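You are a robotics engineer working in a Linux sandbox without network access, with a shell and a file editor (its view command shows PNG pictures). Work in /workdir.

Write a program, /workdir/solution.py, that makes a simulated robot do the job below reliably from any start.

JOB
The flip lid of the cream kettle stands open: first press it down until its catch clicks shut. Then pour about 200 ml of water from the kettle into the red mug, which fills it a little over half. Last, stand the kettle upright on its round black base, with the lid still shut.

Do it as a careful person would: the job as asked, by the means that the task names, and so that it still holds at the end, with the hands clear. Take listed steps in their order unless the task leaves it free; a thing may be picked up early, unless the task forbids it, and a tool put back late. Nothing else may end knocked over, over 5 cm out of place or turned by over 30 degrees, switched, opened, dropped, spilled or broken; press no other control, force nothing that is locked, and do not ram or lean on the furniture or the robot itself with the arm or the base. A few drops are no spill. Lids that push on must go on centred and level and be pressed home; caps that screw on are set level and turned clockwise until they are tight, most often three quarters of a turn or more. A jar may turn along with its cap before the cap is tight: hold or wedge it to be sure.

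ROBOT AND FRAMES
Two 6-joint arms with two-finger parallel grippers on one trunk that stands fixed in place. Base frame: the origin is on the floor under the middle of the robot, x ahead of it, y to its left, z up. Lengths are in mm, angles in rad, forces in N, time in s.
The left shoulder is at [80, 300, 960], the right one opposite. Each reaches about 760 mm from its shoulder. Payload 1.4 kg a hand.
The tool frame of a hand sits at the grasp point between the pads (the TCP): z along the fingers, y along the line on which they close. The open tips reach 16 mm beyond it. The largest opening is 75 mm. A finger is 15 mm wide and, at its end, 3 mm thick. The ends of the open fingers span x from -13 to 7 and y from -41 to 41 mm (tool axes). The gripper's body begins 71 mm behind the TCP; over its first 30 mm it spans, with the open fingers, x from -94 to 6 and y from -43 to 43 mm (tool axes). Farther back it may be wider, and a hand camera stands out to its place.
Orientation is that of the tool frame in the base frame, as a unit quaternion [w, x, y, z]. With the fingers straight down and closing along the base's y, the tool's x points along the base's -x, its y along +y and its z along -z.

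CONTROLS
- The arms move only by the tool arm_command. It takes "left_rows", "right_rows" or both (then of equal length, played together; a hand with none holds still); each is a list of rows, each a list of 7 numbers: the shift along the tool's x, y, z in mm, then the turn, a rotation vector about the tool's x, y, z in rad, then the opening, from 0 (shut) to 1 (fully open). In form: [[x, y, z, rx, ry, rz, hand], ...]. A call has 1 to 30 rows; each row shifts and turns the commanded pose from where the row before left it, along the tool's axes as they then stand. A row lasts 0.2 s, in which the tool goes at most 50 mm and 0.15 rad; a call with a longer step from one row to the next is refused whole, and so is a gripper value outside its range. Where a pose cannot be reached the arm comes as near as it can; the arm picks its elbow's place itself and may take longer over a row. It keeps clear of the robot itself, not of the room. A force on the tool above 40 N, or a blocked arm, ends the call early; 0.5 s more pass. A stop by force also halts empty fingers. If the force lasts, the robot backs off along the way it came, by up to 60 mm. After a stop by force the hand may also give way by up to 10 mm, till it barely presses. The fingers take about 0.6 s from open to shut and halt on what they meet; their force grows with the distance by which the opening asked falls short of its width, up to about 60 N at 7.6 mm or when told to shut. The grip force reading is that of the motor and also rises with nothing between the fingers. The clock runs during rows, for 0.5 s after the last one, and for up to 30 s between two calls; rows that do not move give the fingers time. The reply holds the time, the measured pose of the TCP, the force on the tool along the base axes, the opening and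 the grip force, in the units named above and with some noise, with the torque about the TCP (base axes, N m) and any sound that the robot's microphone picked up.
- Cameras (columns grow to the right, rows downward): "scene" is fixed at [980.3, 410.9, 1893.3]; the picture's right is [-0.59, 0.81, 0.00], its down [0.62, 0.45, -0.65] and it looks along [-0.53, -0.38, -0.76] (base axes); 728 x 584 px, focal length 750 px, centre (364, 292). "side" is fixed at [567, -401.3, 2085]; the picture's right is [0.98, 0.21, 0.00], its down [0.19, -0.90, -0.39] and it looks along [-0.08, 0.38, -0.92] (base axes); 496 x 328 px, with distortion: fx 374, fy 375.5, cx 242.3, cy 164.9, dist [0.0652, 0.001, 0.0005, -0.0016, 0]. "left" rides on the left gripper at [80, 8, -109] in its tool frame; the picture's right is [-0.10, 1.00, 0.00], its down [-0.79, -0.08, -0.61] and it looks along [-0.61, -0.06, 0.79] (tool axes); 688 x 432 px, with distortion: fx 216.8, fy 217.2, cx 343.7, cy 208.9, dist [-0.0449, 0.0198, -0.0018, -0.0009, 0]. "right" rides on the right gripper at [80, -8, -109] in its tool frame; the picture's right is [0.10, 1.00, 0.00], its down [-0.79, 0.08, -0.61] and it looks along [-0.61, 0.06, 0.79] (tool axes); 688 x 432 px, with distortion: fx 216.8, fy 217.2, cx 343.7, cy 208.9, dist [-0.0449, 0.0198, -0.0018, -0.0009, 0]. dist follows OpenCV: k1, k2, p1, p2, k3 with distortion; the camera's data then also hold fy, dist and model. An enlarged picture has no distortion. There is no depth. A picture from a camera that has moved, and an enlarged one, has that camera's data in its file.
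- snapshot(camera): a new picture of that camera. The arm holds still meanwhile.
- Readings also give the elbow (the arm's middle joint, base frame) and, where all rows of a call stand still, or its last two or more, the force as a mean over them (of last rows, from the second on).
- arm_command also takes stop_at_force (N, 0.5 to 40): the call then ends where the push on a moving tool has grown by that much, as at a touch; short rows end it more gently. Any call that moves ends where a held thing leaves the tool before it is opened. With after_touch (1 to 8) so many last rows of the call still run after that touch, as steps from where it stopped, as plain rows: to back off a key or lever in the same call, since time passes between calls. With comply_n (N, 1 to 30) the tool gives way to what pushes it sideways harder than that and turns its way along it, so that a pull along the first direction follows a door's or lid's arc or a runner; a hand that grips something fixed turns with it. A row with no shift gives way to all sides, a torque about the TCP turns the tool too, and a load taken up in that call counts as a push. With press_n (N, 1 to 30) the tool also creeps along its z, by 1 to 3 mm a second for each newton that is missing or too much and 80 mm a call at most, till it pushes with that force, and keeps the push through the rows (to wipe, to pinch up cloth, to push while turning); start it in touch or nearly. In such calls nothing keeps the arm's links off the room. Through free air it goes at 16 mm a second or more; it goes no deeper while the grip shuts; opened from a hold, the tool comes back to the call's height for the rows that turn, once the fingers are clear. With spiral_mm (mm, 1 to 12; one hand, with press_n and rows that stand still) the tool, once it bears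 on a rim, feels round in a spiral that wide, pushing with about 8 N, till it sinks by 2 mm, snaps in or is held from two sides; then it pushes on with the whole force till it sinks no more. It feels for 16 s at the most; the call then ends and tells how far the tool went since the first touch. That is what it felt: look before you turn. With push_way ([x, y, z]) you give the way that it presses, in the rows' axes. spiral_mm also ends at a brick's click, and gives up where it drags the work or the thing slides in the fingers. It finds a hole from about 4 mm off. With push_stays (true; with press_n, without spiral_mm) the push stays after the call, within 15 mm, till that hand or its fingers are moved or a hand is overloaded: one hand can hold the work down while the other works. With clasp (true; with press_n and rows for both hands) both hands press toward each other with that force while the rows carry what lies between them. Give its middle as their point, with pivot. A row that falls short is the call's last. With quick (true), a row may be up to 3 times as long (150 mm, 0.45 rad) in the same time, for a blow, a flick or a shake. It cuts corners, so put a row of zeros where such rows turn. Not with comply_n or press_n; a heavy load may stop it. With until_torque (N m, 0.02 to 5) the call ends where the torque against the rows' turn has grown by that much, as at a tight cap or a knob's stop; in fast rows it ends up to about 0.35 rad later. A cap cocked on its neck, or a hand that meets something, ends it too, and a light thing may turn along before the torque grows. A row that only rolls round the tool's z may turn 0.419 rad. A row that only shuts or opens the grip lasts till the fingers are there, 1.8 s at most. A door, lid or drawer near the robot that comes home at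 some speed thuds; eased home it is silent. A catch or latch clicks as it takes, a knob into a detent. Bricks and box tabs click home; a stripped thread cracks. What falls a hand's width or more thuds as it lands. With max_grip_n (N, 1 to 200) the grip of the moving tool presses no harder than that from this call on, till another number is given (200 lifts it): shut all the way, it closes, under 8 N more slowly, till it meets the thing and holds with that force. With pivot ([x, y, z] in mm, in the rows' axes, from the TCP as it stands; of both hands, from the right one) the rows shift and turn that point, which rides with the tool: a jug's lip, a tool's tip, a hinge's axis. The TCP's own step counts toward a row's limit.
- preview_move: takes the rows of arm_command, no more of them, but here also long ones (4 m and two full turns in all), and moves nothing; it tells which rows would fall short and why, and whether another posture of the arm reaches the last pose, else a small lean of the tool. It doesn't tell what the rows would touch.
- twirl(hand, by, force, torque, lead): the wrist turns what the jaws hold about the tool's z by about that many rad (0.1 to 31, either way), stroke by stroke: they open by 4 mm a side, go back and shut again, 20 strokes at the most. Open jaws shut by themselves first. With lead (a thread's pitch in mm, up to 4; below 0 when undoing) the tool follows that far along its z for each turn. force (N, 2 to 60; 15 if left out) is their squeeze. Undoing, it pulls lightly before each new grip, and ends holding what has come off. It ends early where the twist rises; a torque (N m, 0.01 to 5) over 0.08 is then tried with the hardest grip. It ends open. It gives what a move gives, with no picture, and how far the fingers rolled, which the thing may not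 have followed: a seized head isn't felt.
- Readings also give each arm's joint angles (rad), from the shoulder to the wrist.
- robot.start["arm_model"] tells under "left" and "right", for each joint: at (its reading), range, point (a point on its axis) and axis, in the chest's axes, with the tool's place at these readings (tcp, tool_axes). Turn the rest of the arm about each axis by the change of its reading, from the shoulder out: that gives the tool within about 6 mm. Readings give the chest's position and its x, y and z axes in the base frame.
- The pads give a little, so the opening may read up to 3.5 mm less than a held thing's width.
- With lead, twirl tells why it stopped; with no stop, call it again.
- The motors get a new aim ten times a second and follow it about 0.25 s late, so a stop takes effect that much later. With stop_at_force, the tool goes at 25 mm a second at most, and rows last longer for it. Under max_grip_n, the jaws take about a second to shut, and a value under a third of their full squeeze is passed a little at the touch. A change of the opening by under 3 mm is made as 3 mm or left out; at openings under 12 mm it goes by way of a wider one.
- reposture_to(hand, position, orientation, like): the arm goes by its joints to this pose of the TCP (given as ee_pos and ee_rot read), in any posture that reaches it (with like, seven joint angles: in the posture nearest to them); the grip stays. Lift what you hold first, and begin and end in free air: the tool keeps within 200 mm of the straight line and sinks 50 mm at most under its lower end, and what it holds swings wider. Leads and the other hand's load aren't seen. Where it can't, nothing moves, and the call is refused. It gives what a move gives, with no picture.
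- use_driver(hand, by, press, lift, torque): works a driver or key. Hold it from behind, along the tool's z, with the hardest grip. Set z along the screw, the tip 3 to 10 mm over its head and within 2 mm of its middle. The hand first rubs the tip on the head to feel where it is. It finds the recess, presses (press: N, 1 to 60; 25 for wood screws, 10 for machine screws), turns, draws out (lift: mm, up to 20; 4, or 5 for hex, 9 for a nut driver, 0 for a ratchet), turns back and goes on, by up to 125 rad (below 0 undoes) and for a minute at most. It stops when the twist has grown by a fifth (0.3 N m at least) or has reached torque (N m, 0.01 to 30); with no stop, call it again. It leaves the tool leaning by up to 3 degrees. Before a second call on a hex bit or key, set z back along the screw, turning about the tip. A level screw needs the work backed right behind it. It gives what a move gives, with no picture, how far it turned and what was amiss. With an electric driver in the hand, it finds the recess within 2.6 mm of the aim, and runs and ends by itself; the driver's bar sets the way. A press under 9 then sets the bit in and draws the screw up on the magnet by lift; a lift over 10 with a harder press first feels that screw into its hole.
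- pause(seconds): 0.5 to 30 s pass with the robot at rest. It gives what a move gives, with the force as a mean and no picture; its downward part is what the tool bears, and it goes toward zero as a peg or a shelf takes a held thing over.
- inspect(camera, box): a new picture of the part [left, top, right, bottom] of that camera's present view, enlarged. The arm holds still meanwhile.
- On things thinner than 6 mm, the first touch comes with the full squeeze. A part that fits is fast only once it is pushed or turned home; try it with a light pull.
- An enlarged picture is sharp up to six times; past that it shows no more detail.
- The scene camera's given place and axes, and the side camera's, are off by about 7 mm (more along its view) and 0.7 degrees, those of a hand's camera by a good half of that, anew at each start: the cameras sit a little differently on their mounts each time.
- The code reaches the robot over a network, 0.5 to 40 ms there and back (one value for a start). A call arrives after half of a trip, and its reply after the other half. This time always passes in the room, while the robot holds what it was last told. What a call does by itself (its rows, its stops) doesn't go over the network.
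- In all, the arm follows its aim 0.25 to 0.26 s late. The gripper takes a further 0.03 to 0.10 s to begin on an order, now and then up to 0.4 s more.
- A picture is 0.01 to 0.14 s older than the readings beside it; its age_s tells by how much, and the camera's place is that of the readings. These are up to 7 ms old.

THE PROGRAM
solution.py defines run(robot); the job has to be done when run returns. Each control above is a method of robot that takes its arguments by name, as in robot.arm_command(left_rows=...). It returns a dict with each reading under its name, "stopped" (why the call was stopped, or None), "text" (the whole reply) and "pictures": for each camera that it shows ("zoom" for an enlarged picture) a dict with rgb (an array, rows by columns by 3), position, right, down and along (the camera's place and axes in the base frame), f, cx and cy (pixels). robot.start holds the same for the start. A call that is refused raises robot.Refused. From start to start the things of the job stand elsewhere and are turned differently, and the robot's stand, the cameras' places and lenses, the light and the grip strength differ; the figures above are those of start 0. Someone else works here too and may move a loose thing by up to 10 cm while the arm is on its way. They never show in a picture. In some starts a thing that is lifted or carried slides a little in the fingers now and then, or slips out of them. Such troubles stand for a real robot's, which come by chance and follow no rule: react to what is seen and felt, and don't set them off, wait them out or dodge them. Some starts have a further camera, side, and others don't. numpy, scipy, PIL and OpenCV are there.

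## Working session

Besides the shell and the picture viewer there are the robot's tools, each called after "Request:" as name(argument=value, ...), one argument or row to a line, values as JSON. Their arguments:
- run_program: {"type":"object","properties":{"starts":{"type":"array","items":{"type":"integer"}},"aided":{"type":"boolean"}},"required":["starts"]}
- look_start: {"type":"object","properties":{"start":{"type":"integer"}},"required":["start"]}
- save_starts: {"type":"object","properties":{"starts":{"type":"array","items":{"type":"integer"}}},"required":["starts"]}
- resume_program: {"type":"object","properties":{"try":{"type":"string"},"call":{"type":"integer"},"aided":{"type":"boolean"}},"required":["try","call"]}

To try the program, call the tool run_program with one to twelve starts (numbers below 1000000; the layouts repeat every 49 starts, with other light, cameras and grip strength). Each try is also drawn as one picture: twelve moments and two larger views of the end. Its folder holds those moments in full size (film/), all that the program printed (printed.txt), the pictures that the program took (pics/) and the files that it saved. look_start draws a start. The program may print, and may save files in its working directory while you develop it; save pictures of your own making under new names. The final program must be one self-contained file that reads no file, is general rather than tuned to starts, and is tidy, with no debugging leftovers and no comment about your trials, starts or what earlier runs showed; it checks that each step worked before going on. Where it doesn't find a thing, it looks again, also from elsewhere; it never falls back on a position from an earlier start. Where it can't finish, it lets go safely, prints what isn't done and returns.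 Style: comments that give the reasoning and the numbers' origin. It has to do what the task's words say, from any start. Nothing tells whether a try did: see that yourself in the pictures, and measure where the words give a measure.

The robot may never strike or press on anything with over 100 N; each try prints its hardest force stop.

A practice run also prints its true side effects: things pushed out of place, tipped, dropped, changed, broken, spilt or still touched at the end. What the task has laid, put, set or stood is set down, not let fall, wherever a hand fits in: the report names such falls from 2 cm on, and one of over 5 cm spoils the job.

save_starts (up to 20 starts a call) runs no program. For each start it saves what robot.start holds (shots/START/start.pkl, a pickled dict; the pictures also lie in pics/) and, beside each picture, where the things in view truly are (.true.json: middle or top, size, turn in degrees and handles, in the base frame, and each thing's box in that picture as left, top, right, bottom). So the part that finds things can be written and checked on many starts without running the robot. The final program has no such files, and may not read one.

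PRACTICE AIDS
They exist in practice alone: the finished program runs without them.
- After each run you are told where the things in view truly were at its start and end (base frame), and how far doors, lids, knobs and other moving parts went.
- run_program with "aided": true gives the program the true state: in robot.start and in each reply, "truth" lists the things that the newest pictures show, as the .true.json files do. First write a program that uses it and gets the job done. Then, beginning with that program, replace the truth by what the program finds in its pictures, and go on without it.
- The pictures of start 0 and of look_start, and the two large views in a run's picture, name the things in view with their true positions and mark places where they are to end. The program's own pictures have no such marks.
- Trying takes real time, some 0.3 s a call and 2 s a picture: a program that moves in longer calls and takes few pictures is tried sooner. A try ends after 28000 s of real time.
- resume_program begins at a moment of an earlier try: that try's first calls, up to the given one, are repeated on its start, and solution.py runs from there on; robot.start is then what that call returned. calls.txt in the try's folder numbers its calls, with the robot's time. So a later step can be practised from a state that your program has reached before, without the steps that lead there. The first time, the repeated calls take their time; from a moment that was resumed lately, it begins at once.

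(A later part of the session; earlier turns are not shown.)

```bash
cd /workdir && cat src/h_job.py | head -520
```

```text
# ---------------------------------------------------------------- the job
# The wrists are too soft to hold the kettle out in front of the fingers. So the handle's bar is
# taken from the side, with one finger through the loop: the kettle then hangs beside the wrist,
# and rolling the hand pours. A "hold" is a hand and the side (+1 left) that the kettle is on.

HOLDS = [(hand, side) for hand in HUB for side in (1, -1)]
GAPE = 0.7  # 52 mm: the inner finger just passes between bar and body
WAY_OUT = [(-4, 0), (62, 2), (82, 30)]  # mm back and up; the tips clear the bar after 44
FULL_WEIGHT = 12.5  # N, with water
MASS_CENTRE = np.array([4, 0, 76, 1.0])
WANTED, ENOUGH = 200.0, 186.0  # ml; topping up adds 15 ml at the least
FEET = {"kettle": 74, "mug": 34, "base": 89}  # radii
YAWS = np.arange(72) * 5 * DEG


def on_handle(side, depth=17.0):
    """The tool in the kettle's frame. The bar leans in by 2.7 degrees. An 11 degree pitch keeps
    the camera 14 mm off the bench; at a depth of 17 mm the finger meets the top of the loop."""
    return pose(ry(-2.7 * DEG) @ aim(side * 90 * DEG, 11 * DEG), BAR) @ shift(0, 0, depth)


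def on_knob(kettle, heading):
    return pose(aim(heading, 7 * DEG), apply(kettle, KNOB)) @ shift(2, 0, 4)


def pouring(mug, yaw, tilt, higher=0.0):
    """The kettle with its lip over the mug, 6 mm short of the middle as the stream runs forward.

    Under 74 degrees the belly would meet the mug's handle, so the lip is held higher there."""
    height = MUG_HEIGHT + 28 + 2 * max(0, 74 - tilt / DEG) + higher
    return pose(rz(yaw) @ ry(-tilt), mug[:3, 3] + rz(yaw) @ [6, 0, height]) @ shift(*-LIP)


class Job:
    def __init__(self, robot):
        self.robot, self.world = robot, World(robot.start)
        self.arms = Arms(robot, self.world)
        self.fixed = [camera for camera in FIXED if camera in self.world.place]
        self.home = self.edge = None  # the kettle's first pose, and the bench's near edge
        self.hold = None  # while the handle is gripped
        self.grip = None  # then the tool's pose in the kettle's frame
        self.aloft = False
        self.seen, self.denied = set(), set()  # things that the last look showed, and showed gone
        self.water = self.reading = 0.0  # ml known to be in the mug, and those last read
        self.tilt, self.bias = 0.0, np.zeros(3)  # the pour's last tilt and its aim's correction
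        self.pours = 0
        self.hull = kettle_shape(0)[0].mean(1)[::9]

    # ------------------------------------------------------------ looking

    def snapshot(self, camera):
        if camera in HUB:  # a picture is older than its readings, so the arm has to be at rest
            self.arms.pause(0.5)
        return View(self.arms.hear(self.robot.snapshot(camera=camera))["pictures"][camera])

    def enlarged(self, camera, name, height, half):
        """An enlarged picture of all within half (mm) of the point at a height over a thing."""
        whole, at = copy(self.world.first[camera]), self.world.given(camera)
        whole.eye, whole.axes = at[:3, 3], at[:3, :3].T
        middle = apply(self.world.onto(camera) @ self.world.at[name], height * UP)
        box = whole.project(middle) + np.array([[-half], [half]]) / whole.grain(middle)
        box = np.clip(box, [[0], [20]], whole.size - [[20], [0]]).astype(int)
        return View(self.robot.inspect(camera=camera, box=box.ravel().tolist())["pictures"]["zoom"])

    def study(self, camera, view, names, known=(), everywhere=False):
        """The things that a picture shows. One that isn't in its place any more is searched for."""
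        world, seen = self.world, set()
        for name in names:
            found = name in world.at and world.see(camera, view, name)
            dbg.see(camera, name, found, world)  #D
            if found is False and not (name == "kettle" and self.hold):
                found = name in world.at and world.refit(camera, view, name)
                dbg("refit", found) if dbg.calls else 0  #D
                if not found and name not in known:
                    found = world.search(camera, view, name, everywhere)
                    dbg("searched", camera, name, found, world.at[name][:2, 3].round() if found else "") if dbg.calls else 0  #D
            if found:
                seen.add(name)
            elif found is False:
                self.denied.add(name)
        return seen

    def look(self, *hands, names=THINGS, known=frozenset(), everywhere=False):
        """Look with a fixed camera, which tells whether something was moved, and then with the
        hands named, which tell where they are. Gives the things seen by the last camera."""
        seen = last = set()
        for camera in (*self.fixed, *hands):
            if camera in HUB or seen != set(names):
                view = self.snapshot(camera)
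                last = self.study(camera, view, names, seen | known, everywhere)
                seen = seen | last
                if len(seen) == len(THINGS) and not self.hold:
                    self.world.see_bench(camera, view)
        self.seen = seen | known
        if self.hold and "kettle" in self.seen:
            self.grip = inverse(self.world.at["kettle"]) @ self.world.tool(self.hold[0])
        return last

    def find_things(self):
        for camera in (*self.fixed, *HUB):
            view = self.world.first[camera]
            if camera in HUB:
                self.world.see_fingers(camera, view)
            self.study(camera, view, THINGS, set(self.world.at))
        for hand in HUB:
            self.park(hand)
        self.find(THINGS)
        self.home = self.world.at["kettle"]
        # The floor may have the bench's colour, but the things' feet show how near the bench comes.
        self.edge = min(self.world.at[name][0, 3] - radius for name, radius in FEET.items())
        if "side" in self.fixed:
            self.world.see_bench("side", self.snapshot("side"))
        dbg.state("found", self)  #D

    def find(self, names):
        """See these things afresh, if need be with the free hands from high above the bench.

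        An arm that holds the kettle may hide one of them till it has moved on, which is no
        reason to stop unless a picture shows its place empty."""
        self.denied = set()
        self.look()
        missing = sorted(set(names) - self.seen)
        for swing, hand in product((0.6, 0.1, 1.0), HUB):
            if missing and not (self.hold and self.hold[0] == hand):
                # Pitched down by 39 degrees, the camera sees from 340 mm ahead to 1 m.
                self.arms.go(hand, PARKED + [-swing * np.sign(HUB[hand][1]), 0, 0, 0.45, 0, 0])
                self.look(hand, names=missing, everywhere=True)
                missing = sorted(set(missing) - self.seen)
                self.park(hand)
        dbg("still missing", missing, self.denied) if missing else 0  #D
        if missing and (not self.hold or self.denied & set(missing)):
            raise Setback("can't see the " + " or the ".join(missing))

    def park(self, hand):
        """Draw an arm back, swung outward if it would hide a thing from the scene camera."""
        eye = self.world.place["scene"][:3, 3]
        sights = [np.linspace(eye, at[:3, 3] + 60 * UP, 40) for at in self.world.at.values()]
        options = PARKED + np.outer([0, 0.5, 1.0, -0.4], [np.sign(HUB[hand][1]), 0, 0, 0, 0, 0])
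        apart = [balls_gap(np.vstack([eye, *sights]), np.column_stack(arm_balls(hand, q, 1))).min()
                 for q in options]
        if not self.arms.go(hand, options[np.minimum(apart, 70).argmax()]):
            raise Setback(f"the {hand} arm can't draw back")

    def approach(self, hand, aimed, opening):
        """Travel to the tool pose aimed() and look from there; False if the kettle was moved."""
        before, q = self.world.at["kettle"], self.arms.reach(hand, aimed())
        if slack(q) < 0 or not self.arms.go(hand, q, opening):
            return False
        seen = self.look(hand)
        dbg.state("approach %s" % sorted(seen), self)  #D
        return seen and "kettle" in self.seen and self.unmoved(before)

    def unmoved(self, before, name="kettle"):
        step = step_between(before, self.world.at[name])
        return norm(step[:3]) < 15 and (norm(step[3:]) < 8 * DEG or name != "kettle")

    def touched(self):
        self.world.stand("kettle", self.world.at["kettle"], 8)

    # ------------------------------------------------------------ the lid

    def lid_path(self, hand, rotation, behind):
        """Tool poses that take the shut fingers round the hinge and down onto the knob.

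        They start behind the lid where the hand can get there. Otherwise they are laid on its
        top edge, 104 mm from the hinge, and draw it along. From 40 degrees it falls by itself."""
        first = 120 if behind else 88
        arc = [(first, 175), (first, 135)] + [(angle, 88) for angle in np.linspace(first, 25, 7)]
        points = [HINGE + r * np.array([-np.cos(a * DEG), 0, np.sin(a * DEG)]) for a, r in arc]
        tools = np.array([pose(rotation, p) @ shift(0, 0, 4)
                          for p in apply(self.world.at["kettle"], points)])
        tools[0] = tools[0] @ shift(0, 0, -50)
        return tools

    def lid_plans(self):
        """Hands and their attitudes for the lid, best first. Tight ones are for a far kettle."""
        kettle, plans = self.world.at["kettle"], []
        for hand, heading, pitch, roll in product(HUB, range(-100, 101, 10), range(-24, 37, 12),
                                                  (-90, -60, 60, 90)):
            rotation = aim(heading * DEG, pitch * DEG, roll * DEG)
            behind = np.cos(heading * DEG - yaw_of(kettle)) < 0.35
            q = self.arms.reach(hand, self.lid_path(hand, rotation, behind))
            ease = slack(q).min()
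            if ease < 0.03 or self.arms.room(hand, q, 0, ("mug", "base")).min() < 8:
                continue
            centres, radii = self.arms.balls(hand, q, 0)
            local = apply(inverse(kettle), centres)
            before = kettle_gap(local[:3 if behind else 2], self.world.lid) - radii
            during = (kettle_gap(local[2:]) - radii)[:, 2:]
            during[:, :len(FINGER)] += 15  # these are meant to come down on the lid
            room = min(before.min(), during.min())
            if room > -9:  # the balls are that much larger than the hand
                camera = inverse(self.arms.tool(hand, q[0]) @ camera_mount(hand)) @ kettle
                merit = min(ease, 0.4) + min(room, 20) / 60 - abs(pitch - 12) / 150 + 0.3 * behind
                merit += min(in_picture(apply(camera, self.hull)).mean(), 0.4)
                tight = pitch < 0 or ease < 0.08 or room < 4
                plans.append((merit if not tight else room - 99, hand, rotation, behind))
        return [plan[1:] for plan in sorted(plans, key=lambda plan: -plan[0])]

    def sweep_lid(self, hand, rotation, behind):
        arms = self.arms
        if not self.approach(hand, lambda: self.lid_path(hand, rotation, behind)[0], 0):
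            return
        path = self.lid_path(hand, rotation, behind)
        if arms.glide(hand, path[1:2]) and arms.settle(hand, path[1], 4):
            if arms.glide(hand, path[2:], 0.3):
                # The wrist is a spring of about 0.17 N a millimetre: aiming deeper presses harder.
                for depth in (20, 35, 48):
                    arms.glide(hand, [raised(path[-1], -depth)], 0.3)
                    arms.pause(0.5)
                    if arms.clicked:
                        break
            arms.glide(hand, [raised(path[-1], 45) @ shift(0, 0, -30)])
        self.touched()

    def shut_lid(self):
        world, tried = self.world, 0
        while world.lid:
            plans = self.lid_plans()
            if not plans:
                self.take(HOLDS)
                self.set_down_for(self.pouring_holds(self.fixed))
                plans = self.lid_plans()
            if not plans or tried > 3:
                raise Setback("the lid doesn't click shut")
            hand, rotation, behind = plans[min(len(plans) - 1, 3 * tried)]
            dbg("lid plan", len(plans), hand, behind, rotation[:, 2].round(2), rotation[:, 0].round(2))  #D
            self.sweep_lid(hand, rotation, behind)
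            dbg.state("swept click=%s" % self.arms.clicked, self)  #D
            if self.arms.clicked:
                world.set_lid(0.0)
                self.check_lid()
            if world.lid:
                self.park(hand)
                self.find(["kettle"])
            tried += 1

    def check_lid(self):
        view = self.snapshot("scene")
        self.study("scene", view, ["kettle"])
        if self.world.lid_stands("scene", view):
            self.world.set_lid(LID_OPEN)
        dbg("lid edges", *self.world.last)  #D

    # ------------------------------------------------------------ turning the kettle on the spot

    def kettle_room(self, kettles, names=("mug", "base")):
        """For poses of the kettle: its distance from the other things."""
        points = self.hull @ np.swapaxes(kettles[..., :3, :3], -1, -2) + kettles[..., None, :3, 3]
        return np.min([self.world.gap(name, points).min(-1) for name in names], 0)

    def spin_plan(self, holds):
        """The turn by the knob that best prepares one of these holds, if any does."""
        kettle, best = self.world.at["kettle"], None
        worth = self.prospects(holds, [kettle[:2, 3]])[2][0]
        for way in (1, -1):
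            turns = way * YAWS[:28]
            spins = np.array([pose(rz(a), kettle[:3, 3]) @ shift(*-kettle[:3, 3]) for a in turns])
            free = self.kettle_room(spins @ kettle)
            free = free > min(6, free[0] - 1)
            gain = np.interp(yaw_of(kettle) + turns, YAWS, worth, period=2 * np.pi)
            for hand, heading in product(HUB, np.arange(-120, 121, 5) * DEG):
                tools = spins @ on_knob(kettle, heading)
                q = self.arms.reach(hand, np.array([tools, raised(tools, 25) @ shift(0, 0, -60)]))
                ease = slack(q).min(0)
                if ease[0] < 0.06:
                    continue
                centres, radii = self.arms.balls(hand, q[:, 0], 0.8)
                near = (kettle_gap(apply(inverse(kettle), centres)) - radii)[:, FINGERS.stop:]
                clear = (self.arms.room(hand, q[0], 0.8, ("mug", "base")) > 12) & (near.min() > 8)
                ease = np.minimum.accumulate(np.where(clear & free, ease, 0))
                merit = gain - np.abs(turns) / 30 + np.minimum(ease, 0.25) / 6
                merit[(ease < 0.06) | (gain < gain[0] + 0.025)] = -9
                if merit.max() > (best[0] if best else -9):
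                    best = merit.max(), hand, heading, turns[merit.argmax()]
        return best and best[1:]

    def spin(self, hand, heading, angle):
        """Pinch the shut lid's knob and turn the kettle about its own axis."""
        arms, world = self.arms, self.world

        def outside():
            return raised(on_knob(world.at["kettle"], heading), 25) @ shift(0, 0, -60)

        self.park_other(hand)
        if not (self.approach(hand, outside, 0.8) and arms.settle(hand, outside(), 4)):
            return
        kettle, tool = world.at["kettle"], on_knob(world.at["kettle"], heading)
        way_in = [raised(tool, 10) @ shift(0, 0, -15), tool]
        if arms.glide(hand, way_in) and arms.settle(hand, tool):
            self.look(names=["kettle"])
            if self.unmoved(kettle):
                arms.grip(hand, 0)
                dbg.state("pinch w %.1f" % world.width[hand], self)  #D
                if 15 < world.width[hand] < 28:  # the knob is 23 mm wide
                    pinch = inverse(kettle) @ tool
                    kettles = [kettle @ pose(rz(a)) for a in np.linspace(0, angle, 12)]
                    arms.glide(hand, [k @ pinch for k in kettles], 0.45)
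                    world.at["kettle"] = world.tool(hand) @ inverse(pinch)
                    self.touched()
                    world.loosen("kettle", [0, 0, 0, 0, 0, 6 * DEG])  # a round knob can slip
        arms.grip(hand, 0.8)
        arms.glide(hand, [raised(world.tool(hand), 25) @ shift(0, 0, -60)])
        self.look(hand)
        dbg.state("spun", self)  #D

    def park_other(self, hand):
        if norm((self.world.joints[OTHER[hand]] - PARKED)[1:]) > 0.2:
            self.park(OTHER[hand])

    # ------------------------------------------------------------ taking hold and letting go

    def loaded(self, hand, kettles, grip):
        """The joints that hold the kettle in these poses, and the commands that get them there."""
        q = self.arms.reach(hand, kettles @ grip)
        return q, q - sag(hand, q, (kettles @ MASS_CENTRE)[..., :3], FULL_WEIGHT - self.water / 100)

    def hold_merits(self, hold, kettles, names=("mug", "base"), grip=None):
        """For poses of the kettle: above 0 where this hold can be taken, lifted and left, 1 at
        best. A grip that has slid leaves the hand elsewhere than the one meant."""
        hand, grip = hold[0], on_handle(hold[1]) if grip is None else grip
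        tools = [raised(kettles @ grip @ shift(0, 0, -back), up) for back, up in WAY_OUT]
        q = self.arms.reach(hand, np.array(tools))
        lifted = self.loaded(hand, raised(kettles, 50), grip)
        merits = (slack(np.array([*q, *lifted])).min(0) - 0.04) / 0.25
        ok = merits > 0
        if ok.any():
            centres, radii = self.arms.balls(hand, q[:, ok], GAPE)
            gaps = np.min([self.world.gap(name, centres) for name in names], 0) - radii
            links = np.einsum("kji,hkbj->hkbi", kettles[ok, :3, :3],
                              centres[:, :, CAMERA + 1:] - kettles[ok, None, :3, 3])
            room = np.minimum(gaps.min((0, 2)), kettle_gap(links).min((0, 2)) - 45)
            camera = np.maximum(centres[:2, :, CAMERA, :2], (self.edge + 40, -np.inf))
            litter = self.world.litter_near(camera, 30).max(0).clip(max=4)
            merits[ok] = np.minimum(merits[ok], (room - 4) / 25).clip(max=1) * (1 - 0.2 * litter)
        return merits

    def prospects(self, holds, spots):
        """For the kettle on each spot at each of YAWS: its pose, the merit of the best of these
        holds, and the merit that turning it by the knob leads to, less 0.1 for each 50 degrees."""
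        kettles = np.array([[standing(x, y, yaw) for yaw in YAWS] for x, y in spots])
        merits = np.max([self.hold_merits(hold, kettles) for hold in holds], 0)
        worth = np.min([np.roll(merits, i, 1) for i in (-1, 0, 1)], 0)  # a turn lags a little
        worth, free = np.where(worth > 0, 0.7 + worth, 0), self.kettle_room(kettles) > 4
        for _ in YAWS:
            beside = np.maximum(np.roll(worth, 1, 1), np.roll(worth, -1, 1))
            worth = np.maximum(worth, beside - 0.01) * free
        return kettles, merits, worth - 0.7

    def grasp(self, hold):
        (hand, side), arms, world = hold, self.arms, self.world

        def at_depth(depth, height=0):
            return raised(world.at["kettle"] @ on_handle(side, depth), height)

        self.park_other(hand)
        if not self.approach(hand, lambda: at_depth(-65, 30), GAPE):
            return
        # The camera looks again just before the bar and once more with the bar between the fingers.
        for depth in (-35, 8):
            before = world.at["kettle"]
            there = arms.glide(hand, [at_depth(depth)])
            lag = arms.command[hand] - world.joints[hand]  # friction's, on the way in
            there = there and arms.settle(hand, at_depth(depth))
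            if not (there and self.look(hand, names=["kettle"]) and self.unmoved(before)):
                return self.back_out(hand)
        arms.play(hand, [arms.reach(hand, at_depth(21)) + lag], 0.2)
        arms.grip(hand, 0)
        self.hold, self.grip = hold, inverse(world.at["kettle"]) @ world.tool(hand)
        self.touched()
        seen = "kettle" in self.look(hand, names=["kettle"])
        dbg.state("grasp w %.1f slid %.0f" % (world.width[hand], self.slid()), self)  #D
        if not (seen and 17 < world.width[hand] < 25 and self.slid() < 8):  # the bar is 21 mm thick
            self.let_go()

    def slid(self):
        """By how much (mm) the grip is shallower or higher than meant. That shortens the line of
        contact along the bar, and the kettle's weight then pries the fingers open."""
        down, _, ahead = apply(inverse(self.grip), BAR)
        return down + 0.84 * (ahead + 17)

    def back_out(self, hand):
        """Draw the open fingers out of the loop, and rise only once they are seen to be clear:
        a kettle that was held askew rights itself, and its handle follows them."""
        arms, world = self.arms, self.world

        def draw(back, up):
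            q = arms.reach(hand, raised(world.tool(hand), up) @ shift(0, 0, -back))
            if not np.isnan(q).any():
                arms.play(hand, [np.clip(q, LOW + 0.02, HIGH - 0.02)], 0.5)

        for back in (WAY_OUT[1][0], 40, 40):
            draw(back, 2)
            world.loosen("kettle", [4, 4, 2, 2 * DEG, 2 * DEG, 3 * DEG])
            self.look(hand)
            centres, radii = world.balls(hand)
            dbg("fingers clear by %.0f" % (world.gap("kettle", centres) - radii)[FINGERS].min())  #D
            if (world.gap("kettle", centres) - radii)[FINGERS].min() > 6:
                break
        draw(*np.subtract(WAY_OUT[2], WAY_OUT[1]))

    def let_go(self):
        hand = self.hold[0]
        self.arms.play(hand, [self.world.joints[hand]], 0.3)  # so that the arm doesn't spring
        self.arms.grip(hand, GAPE)
        self.hold, self.aloft = None, False
        self.back_out(hand)
        dbg.state("let go", self)  #D

    def take(self, wanted):
        """Get the kettle into one of these holds, turning it or handing it over as needed."""
        holds, balked, unused = wanted, dict.fromkeys(HOLDS, 0), HOLDS
        for _ in range(16):
            if self.hold and self.hold not in wanted:
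                unused = [hold for hold in unused if hold != self.hold]
                self.set_down_for(wanted)
                holds, balked = wanted, dict.fromkeys(HOLDS, 0)
            if not self.hold:
                self.find(["kettle"])
                kettle = self.world.at["kettle"][None]
                merit, hold = max((self.hold_merits(hold, kettle)[0] - 0.3 * balked[hold], hold)
                                  for hold in holds)
                plan = merit < 0.45 and not self.world.lid and self.spin_plan(holds)
                dbg("take", hold, "now %.2f" % merit, plan and (plan[0], round(plan[1] / DEG), round(plan[2] / DEG)))  #D
                if plan:
                    self.spin(*plan)
                elif merit > 0:
                    self.grasp(hold)
                    balked[hold] += 1
                elif holds != HOLDS:  # any hold will do to stand it elsewhere, best a fresh one
                    holds = unused if holds is wanted else HOLDS
                else:
                    break
            if self.hold in wanted:
                return
        raise Setback("can't get hold of the kettle's handle")

    # ------------------------------------------------------------ carrying
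    # The robot takes an arm that ends a call over 0.2 rad from its command for blocked and lets
    # it sink. The kettle bends the wrist by more than that in most postures, so a carry is one
    # call, and ends either set down or in a posture with a short lever.

    def rests(self, hand, kettles, grip):
        """For poses of the kettle: by how much (rad) a call may end there in the air."""
        q, command = self.loaded(hand, kettles, grip)
        bend = np.nan_to_num(np.abs(command - q).max(-1), nan=9)
        return np.minimum(np.minimum(slack(q), slack(command)) - 0.03, 3 * (0.175 - bend))

    def carry_plan(self, goal, land):
        """The commands of a carry and their paces, or None."""
        hand, arms, start = self.hold[0], self.arms, self.world.at["kettle"]
        ends = np.array([raised(start, 20 if self.aloft else 45), raised(goal, 40 if land else 15)])
        t = np.linspace(0, 1, 13)
        q = np.linspace(*arms.reach(hand, ends @ self.grip), len(t))
        if np.isnan(q).any():
            return None
        # Spare height is for a kettle that slides down and swings; the base is low and takes a
        # touch. Nearer the shoulder the arm lifts higher.
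        for spare, pull in product((70, 30, 0), (0, 60, 120)):
            kettles = arms.tool(hand, q) @ inverse(self.grip)
            inward = unit((HUB[hand] - kettles[:, :3, 3]) * [1, 1, 0])
            kettles[:, :3, 3] += pull * np.sin(np.pi * t)[:, None] * inward
            tries = np.array([raised(kettles, height) for height in range(0, 200, 10)])
            lowest = (tries[..., 2, :3] @ self.hull.T).min(-1) + tries[..., 2, 3]
            free = self.kettle_room(raised(tries, -spare), ["mug"]) > 35
            free &= self.kettle_room(raised(tries, -min(spare, 30)), ["base"]) > 35
            free &= lowest > BENCH + 40
            rise = 10.0 * free.argmax(0) + 999 * ~free.any(0)
            kettles[:, 2, 3] += (rise - 22 * np.abs(np.subtract.outer(t, t)) * 12).max(1)
            if land:
                kettles = np.concatenate([kettles, [raised(goal, 25), raised(goal, -4)]])
            else:
                kettles = np.concatenate([kettles, [goal]])
            joints, path = self.loaded(hand, kettles, self.grip)
            room = arms.room(hand, joints[1:len(t) - 1], 0.3, ("mug", "base")).min()
            if min(slack(joints).min(), slack(path).min()) < 0.01 or room < 5:
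                continue
            slow = [0.7] + [1.0] * (len(t) - 1) + ([0.7, 0.25, 0.8] if land else [0.4])
            if not self.aloft:  # first take up the weight
                path, slow = [self.loaded(hand, start, self.grip)[1], *path], [0.8, *slow]
            if land:  # and give it to what the kettle stands on
                path = [*path, arms.reach(hand, goal @ self.grip)]
            rows = timed(hand, [arms.command[hand], *path], slow)[1][-1]
            if rows < MOST_ROWS:
                return path, np.array(slow) * max(rows / (MOST_ROWS - 0.1), 0.5)
        return None

    def follow(self, doubt, others=("mug", "base")):
        """After a move with the kettle: expect it where the hand has taken it, and look."""
        world, hand = self.world, self.hold[0]
        world.loosen(hand + " play", np.array([0.3, 1, 1, 1, 0.8, 0.8]) * doubt * 0.08 * DEG)
        world.ride(hand, self.grip)
        if world.width[hand] < 15:
            raise Setback("the kettle has slipped out of the fingers")
        own = self.snapshot(hand)
        views = {camera: self.snapshot(camera) for camera in self.fixed}
        # The hand's camera sees only the handle and one flank, so the fixed ones have a say.
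        found = world.see(hand, own, "kettle")
        says = [world.see(camera, view, "kettle") for camera, view in views.items()]
        if not found or False in says and not any(says):
            dbg("doubt", found, says)  #D
            found = world.search_hand({**views, hand: own}, self.hold, self.grip) or found
            dbg("searched", hand, "kettle", found)  #D
        self.grip = inverse(world.at["kettle"]) @ world.tool(hand)
        swing = step_between(on_handle(self.hold[1]), self.grip)[3:]
        if not found or self.aloft and (self.slid() > 22 or norm(swing) > 18 * DEG):
            dbg.state("slid %.0f" % self.slid(), self)  #D
            # Making up for over 20 degrees of sideways swing would bring the hand down on the
            # bench. The rest is left to the kettle, which rights itself as it lands.
            rest = swing[0] - swing[0].clip(-20 * DEG, 20 * DEG)
            self.grip = nudged(self.grip, np.array([0, 0, 0, -rest, 0, 0]))
            world.ride(hand, self.grip)
            raise Setback("the kettle has slid in the fingers")
        seen = set()
        for camera, view in views.items():
            seen |= self.study(camera, view, others, seen)
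        self.study(hand, own, others, others)
```

```bash
cd /workdir && sed -n 520,830p src/h_job.py
```

```text
    def carry(self, goals, land):
        """Take the kettle to the first of these poses that there is a way to."""
        hand = self.hold[0]
        for goal in goals:
            plan = self.carry_plan(goal, land)
            if plan:
                break
        else:
            raise Setback("there is no way to carry the kettle")
        done = self.arms.play(hand, *plan)
        self.aloft = not land
        self.arms.pause(0.5)
        dbg.load("carried", self, goal)  #D
        self.follow(10)
        dbg.state("carried", self, goal)  #D
        if not done:
            raise Setback("the arm stopped with the kettle")
        return goal

    def set_down_for(self, wanted):
        """Stand the kettle on a bare spot where one of the wanted holds can take it, and let go."""
        world, spots = self.world, CELLS[::3, ::3].reshape(-1, 3)[:, :2]
        spots = spots[(world.litter_near(spots, 80) < 1.9) & (np.abs(spots[:, 1]) < 220)
                      & (spots[:, 0] > self.edge + 35) & (spots[:, 0] < 680)]
        kettles, then, later = self.prospects(wanted, [*spots, self.home[:2, 3]])
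        own = self.hold_merits(self.hold, kettles, grip=self.grip)
        # The knob is best reached near the robot, and on the middle line by either hand.
        far = norm(kettles[..., :2, 3] - (450, 0)) / 1000
        then = np.maximum(np.where(then > 0.1, then.clip(max=0.8), -1), later / 2 - 0.2 - 2 * far)
        merits = own.clip(max=0.8) + then - far
        merits[(own < 0.05) | (self.kettle_room(kettles) < 25)] = np.nan
        order = np.argsort(-merits, None)[:min(120, np.isfinite(merits).sum()):8]
        dbg("set down", len(spots), own.flat[order[:1]].round(2), then.flat[order[:1]].round(2))  #D
        self.park_other(self.hold[0])
        self.carry(kettles.reshape(-1, 4, 4)[order], True)
        self.let_go()

    # ------------------------------------------------------------ pouring

    def pouring_holds(self, fixed):
        """The hand on the mug's side. With the kettle toward the robot's middle, it is never
        carried over the mug; that is given up only if it would hide the water from every camera."""
        hand, inner = ("right", -1) if self.world.at["mug"][1, 3] < 0 else ("left", 1)
        merits = self.pour_merits(hand, on_handle(inner), YAWS)
        fine = merits.max() > 0.03
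        fine = fine and self.vantage(hand, on_handle(inner), YAWS[merits.argmax()], fixed)[0] >= 13
        return [(hand, inner if fine else -inner)]

    def pour_merits(self, hand, grip, yaws):
        """For ways to face the mug: about 0 or more where every tilt of the pour is a rest."""
        kettles = np.array([[pouring(self.world.at["mug"], yaw, tilt * DEG, higher) for yaw in yaws]
                            for tilt, higher in ((66, 25), (74, 0), (94, 0))])
        merits = self.rests(hand, kettles, grip).min(0)
        merits[self.kettle_room(kettles[0], ["base"]) < 30] = -1
        dbg("pour", merits.max().round(3), yaws[merits.argmax()] / DEG)  #D
        return merits

    def vantage(self, hand, grip, yaw, fixed):
        """Where the water will be seen from, past the kettle: how many of the wall's 25 columns
        show, the camera (a fixed one, or else the free hand's) and the free arm's posture."""
        world, arms, free, mug = self.world, self.arms, OTHER[hand], self.world.at["mug"]
        kettles = np.array([pouring(mug, yaw, tilt * DEG) for tilt in (76, 88)])
        joints = arms.reach(hand, kettles @ grip)

        def sight(eye, posture):
            rows = np.searchsorted(DEPTHS * ML_PER_MM, [140, WANTED])
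            wall, shown = (part[rows] for part in far_wall(mug, eye))
            for kettle, q in zip(kettles, joints):
                then = world.supposing({hand: q, free: posture}, kettle=kettle)
                shown &= then.unhidden(eye, wall.reshape(-1, 3), "mug", 5).reshape(2, -1)
            return min(shown.sum(1).min(), 18)  # more is no better

        options = [(sight(world.place[camera][:3, 3], PARKED), camera, None) for camera in fixed]
        if max(options, default=[0])[0] < 13:
            postures = arms.chance.uniform(LOW + 0.15, HIGH - 0.15, (250000, 6))
            postures[:, 0] = np.abs(postures[:, 0]) * -0.75 * np.sign(HUB[free][1])
            postures = postures[postures[:, 1:3].sum(1) < 2.8]
            cameras = arms.tool(free, postures) @ camera_mount(free)
            toward = apply(mug, 80 * UP) - cameras[:, :3, 3]
            steep = np.arcsin(-unit(toward)[:, 2]) / DEG
            local = np.einsum("kij,ki->kj", cameras[:, :3, :3], toward)
            good = np.flatnonzero((np.abs(steep - 48) < 12) & in_picture(local + [0, 70, 0])
                                  & in_picture(local - [0, 70, 70]) & (norm(toward) < 650))
            good = good[arms.room(free, postures[good], 1) > 60]
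            nearest = good[np.argsort(norm(toward[good]) + 60 * norm(postures[good, 4:]))[:150]]
            options += [(sight(cameras[i, :3, 3], postures[i]), free, postures[i]) for i in nearest]
        best = max(options, key=lambda option: option[0], default=(0, None, None))
        dbg("vantage", *best[:2])  #D
        return best

    def watcher(self, yaw, fixed):
        sight, camera, posture = self.vantage(self.hold[0], self.grip, yaw, fixed)
        if sight < 8 or camera in HUB and not self.arms.go(camera, posture):
            raise Setback("no camera can see into the mug")
        return camera

    def gauge(self, camera):
        """The water in the mug, in ml; None if the mug has gone or the picture misleads."""
        # On a copy, since dozens of like pictures would make the filter sure of their one error.
        world, view = self.world.supposing(), self.enlarged(camera, "mug", 60, 85)
        if not world.see(camera, view, "mug"):
            dbg("no mug", camera, world.last)  #D
            return None
        wall, shown = far_wall(world.onto(camera) @ world.at["mug"], view.eye)
        shown[::8] &= world.visible(camera, view, "mug")(wall[::8].reshape(-1, 3)).reshape(-1, 25)
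        water = water_in(view, wall, shown & np.repeat(shown[::8], 8, 0))
        if self.water > 150 and water < self.water - 30:  # the water can't sink
            dbg("sunk", camera, water, self.water)  #D
            return None
        self.water = max(self.water, min(water, self.reading))  # what two pictures agree on
        self.reading = water
        return water

    def tip(self, yaw, tilt, pace):
        hand = self.hold[0]
        goal = shift(*self.bias) @ pouring(self.world.at["mug"], yaw, tilt)
        command = self.loaded(hand, goal, self.grip)[1]
        if np.isnan(command).any() or not self.arms.play(hand, [np.clip(command, LOW, HIGH)], pace):
            raise Setback("the arm stopped with the kettle over the mug")

    def dose(self, yaw, camera):
        """Tip the kettle a little farther whenever the flow dies down, till the mug holds enough.

        Each degree lets out about 20 ml, and takes some seconds over it."""
        world, tilt = self.world, 66 * DEG
        water = self.gauge(camera)
        if water is not None and water < WANTED - 4 and self.tilt > 70 * DEG:
            tilt = self.tilt - 3 * DEG  # just short of where it flowed before
            self.tip(yaw, tilt, 0.2)
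        # By 87 degrees even a low filling shows in the mug, and by 98 the kettle is empty.
        while water is not None and water < WANTED - 4 and tilt < (98 if water else 87) * DEG:
            tilt += np.clip((WANTED - water) / 35, 0.8, 2) * DEG
            self.tip(yaw, tilt, 0.15)
            self.tilt, readings = tilt, [water]
            for wait in range(16 if water or tilt > 73 * DEG else 2):
                self.arms.pause(0.5)
                water = self.gauge(camera)
                readings.append(water)
                if water is None:
                    return
                # Stopping the flow takes about half as long as from one reading to the next.
                coming = min(water - readings[-2], 20) / 2 if readings[-2] else 0
                if water + coming > WANTED + 1:
                    return
                if wait >= 2 and water - readings[-3] < 4 and (water or wait >= 3):
                    break
            self.follow(3, ())
            miss = apply(pouring(world.at["mug"], yaw, tilt), LIP) - apply(world.at["kettle"], LIP)
            self.bias = np.clip(self.bias + 0.5 * miss, -25, 25)
            dbg.state("pour %.1f %s" % (tilt / DEG, np.round(readings[1:]).astype(int)), self)  #D

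    def pour_once(self, fixed):
        world = self.world
        if not self.hold:
            self.find(["mug"])
            self.take(self.pouring_holds(fixed))
        self.park_other(self.hold[0])
        self.find(["mug"])
        mug, self.bias = world.at["mug"], np.zeros(3)
        yaws = np.arange(180) * 2 * DEG
        merits = self.pour_merits(self.hold[0], self.grip, yaws)
        yaws = [yaws[i] for i in np.argsort(-merits)[:4] if merits[i] > -0.03]
        yaw = yaw_of(self.carry([pouring(mug, yaw, 65 * DEG, 25) for yaw in yaws], False))
        if self.pour_merits(self.hold[0], self.grip, [yaw])[0] < -0.1:
            raise Setback("the kettle has turned in the fingers")
        camera = self.unmoved(mug, "mug") and self.watcher(yaw, fixed)
        if camera and "mug" in self.look(*{camera} & set(HUB)) and self.unmoved(mug, "mug"):
            try:
                self.dose(yaw, camera)
            finally:
                self.tip(yaw, 66 * DEG, 0.6)
            for _ in range(3):  # the water comes to rest
                self.arms.pause(0.5)
                self.gauge(camera)
            self.follow(5)
            dbg.state("poured %s %.0f %.0f" % (camera, self.water, self.reading), self)  #D
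        self.park_other(self.hold[0])

    def pour(self):
        for _ in range(5):
            if self.water < ENOUGH:  # if a fixed camera won't do three times, a hand's has to
                self.pour_once(self.fixed if self.pours < 3 else ())
                self.pours += 1
        if self.water < ENOUGH:
            raise Setback(f"the mug holds only about {self.water:.0f} ml")

    # ------------------------------------------------------------ onto the base

    def seats(self, yaws):
        base = self.world.at["base"]
        return np.array([standing(*base[:2, 3], yaw, BENCH + SEAT) for yaw in yaws])

    def off_seat(self):
        """From the kettle's foot to its seat. The dish leaves it 5 mm of play."""
        return (self.seats([0])[0] - self.world.at["kettle"])[:3, 3]

    def seated(self):
        """Whether the kettle is down in the dish. On the rim it would stand only 6 mm higher and
        lean by 3 degrees, and it may have pushed the base: that takes enlarged pictures."""
        world = self.world
        if norm(self.off_seat()) > 25:
            return False
        world.loosen("base", [1.5, 1.5, 0, 0, 0, 0])
        for camera in self.fixed:
            self.study(camera, self.enlarged(camera, "base", 105, 165), ["kettle", "base"], THINGS)
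        off, lean = self.off_seat(), np.arccos(world.at["kettle"][2, 2].clip(max=1))
        dbg("seated?", off.round(1), "lean %.1f" % (lean / DEG), bool(self.hold))  #D
        if self.hold:  # a hand may hold it a little high, which is harmless right over the dish
            spare = 4.5 - norm(off[:2])
            return spare > 0 and -4.5 - spare < off[2] < 10 and lean < 2.5 * DEG
        return norm(off[:2]) < 8 and -4.5 < off[2] < 10 and lean < 1.7 * DEG

    def carry_to_base(self):
        seats = self.seats(YAWS)
        free = self.kettle_room(seats, ["mug"]) > 15
        merits = {hold: (free * self.hold_merits(hold, seats, ["mug"])) for hold in HOLDS}
        best = {hold: merits[hold].max() for hold in HOLDS}
        dbg("base", {k: round(v, 2) for k, v in best.items()})  #D
        if max(best.values()) <= 0:
            raise Setback("the base is out of reach")
        wanted = [hold for hold in HOLDS if best[hold] >= min(0.7, 0.9 * max(best.values()))]
        if self.hold in wanted:
            self.park_other(self.hold[0])
            merit = free * self.hold_merits(self.hold, seats, ["mug"], self.grip)
            self.carry([seats[i] for i in np.argsort(-merit)[:8] if merit[i] > 0], True)
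        else:
            self.take(wanted)

    def put_on_base(self):
        bias, hops = np.zeros(3), 0
        for _ in range(10):
            if not self.hold or norm(self.off_seat()) > 25:
                self.find(["base"])
            dbg("seat", self.off_seat().round(1))  #D
            if self.seated():
                break
            if not self.hold or norm(self.off_seat()) > 25:
                self.carry_to_base()
            elif hops >= 4 and norm(self.off_seat()) < 10:
                break  # each hop loosens the grip, and a kettle left free shows best how it stands
            else:  # friction holds the arm off its aim: aim beyond by as much
                bias, hops = bias + 0.7 * self.off_seat() * [1, 1, 0], hops + 1
                self.hop(shift(*bias) @ self.seats([yaw_of(self.world.at["kettle"])])[0])
        if self.hold:
            self.let_go()
        for hand in HUB:
            self.park(hand)
        self.find(["kettle"])
        dbg.state("end %s" % self.off_seat().round(1), self)  #D
        if not self.seated():
            raise Setback("the kettle doesn't stand in the dish of its base")

    def hop(self, seat):
        hand, arms, now = self.hold[0], self.arms, self.world.at["kettle"]
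        kettles = np.array([now, raised(now, 18), raised(seat, 22), raised(seat, -4)])
        path = self.loaded(hand, kettles, self.grip)[1]
        if slack(path).min() < -0.1:
            raise Setback("the base is out of reach")
        arms.play(hand, [*path, arms.reach(hand, seat @ self.grip)], [0.5, 0.2, 0.1, 0.12, 0.5])
        self.follow(5)
        dbg.state("hop", self, seat)  #D

    def finish(self):
        self.check_lid()
        if self.world.lid:
            self.shut_lid()
            self.put_on_base()

    def recover(self):
        """Get the kettle standing and the hands clear, whatever has happened."""
        if self.hold:
            self.arms.pause(0.5)
            if self.aloft and self.world.width[self.hold[0]] > 15:
                self.set_down_for(HOLDS)
            else:
                self.let_go()
        for hand in HUB:
            self.park(hand)


def run(robot):
    robot = dbg.wrap(robot)  #D
    job = Job(robot)
    dbg.job = job  #D
    steps = [("finding the things", job.find_things), ("shutting the lid", job.shut_lid),
             ("pouring", job.pour), ("standing the kettle on its base", job.put_on_base),
             ("the last check", job.finish)]
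    troubles = Setback, robot.Refused, ValueError  # the last is for a pose that can't be solved
    for _ in range(8):
        try:
            while steps:
                steps[0][1]()
                steps.pop(0)
            return print(f"Done: the mug holds about {job.water:.0f} ml.")
        except troubles as reason:
            print(f"Trouble with {steps[0][0]}: {reason}")
            dbg("SETBACK", reason)  #D
        for _ in range(2):  # setting the kettle down may itself go wrong
            try:
                job.recover()
                break
            except troubles as reason:
                print(f"Trouble with getting clear: {reason}")
                dbg("SETBACK clear", reason)  #D
    print("Not done:", ", ".join(name for name, _ in steps))
```

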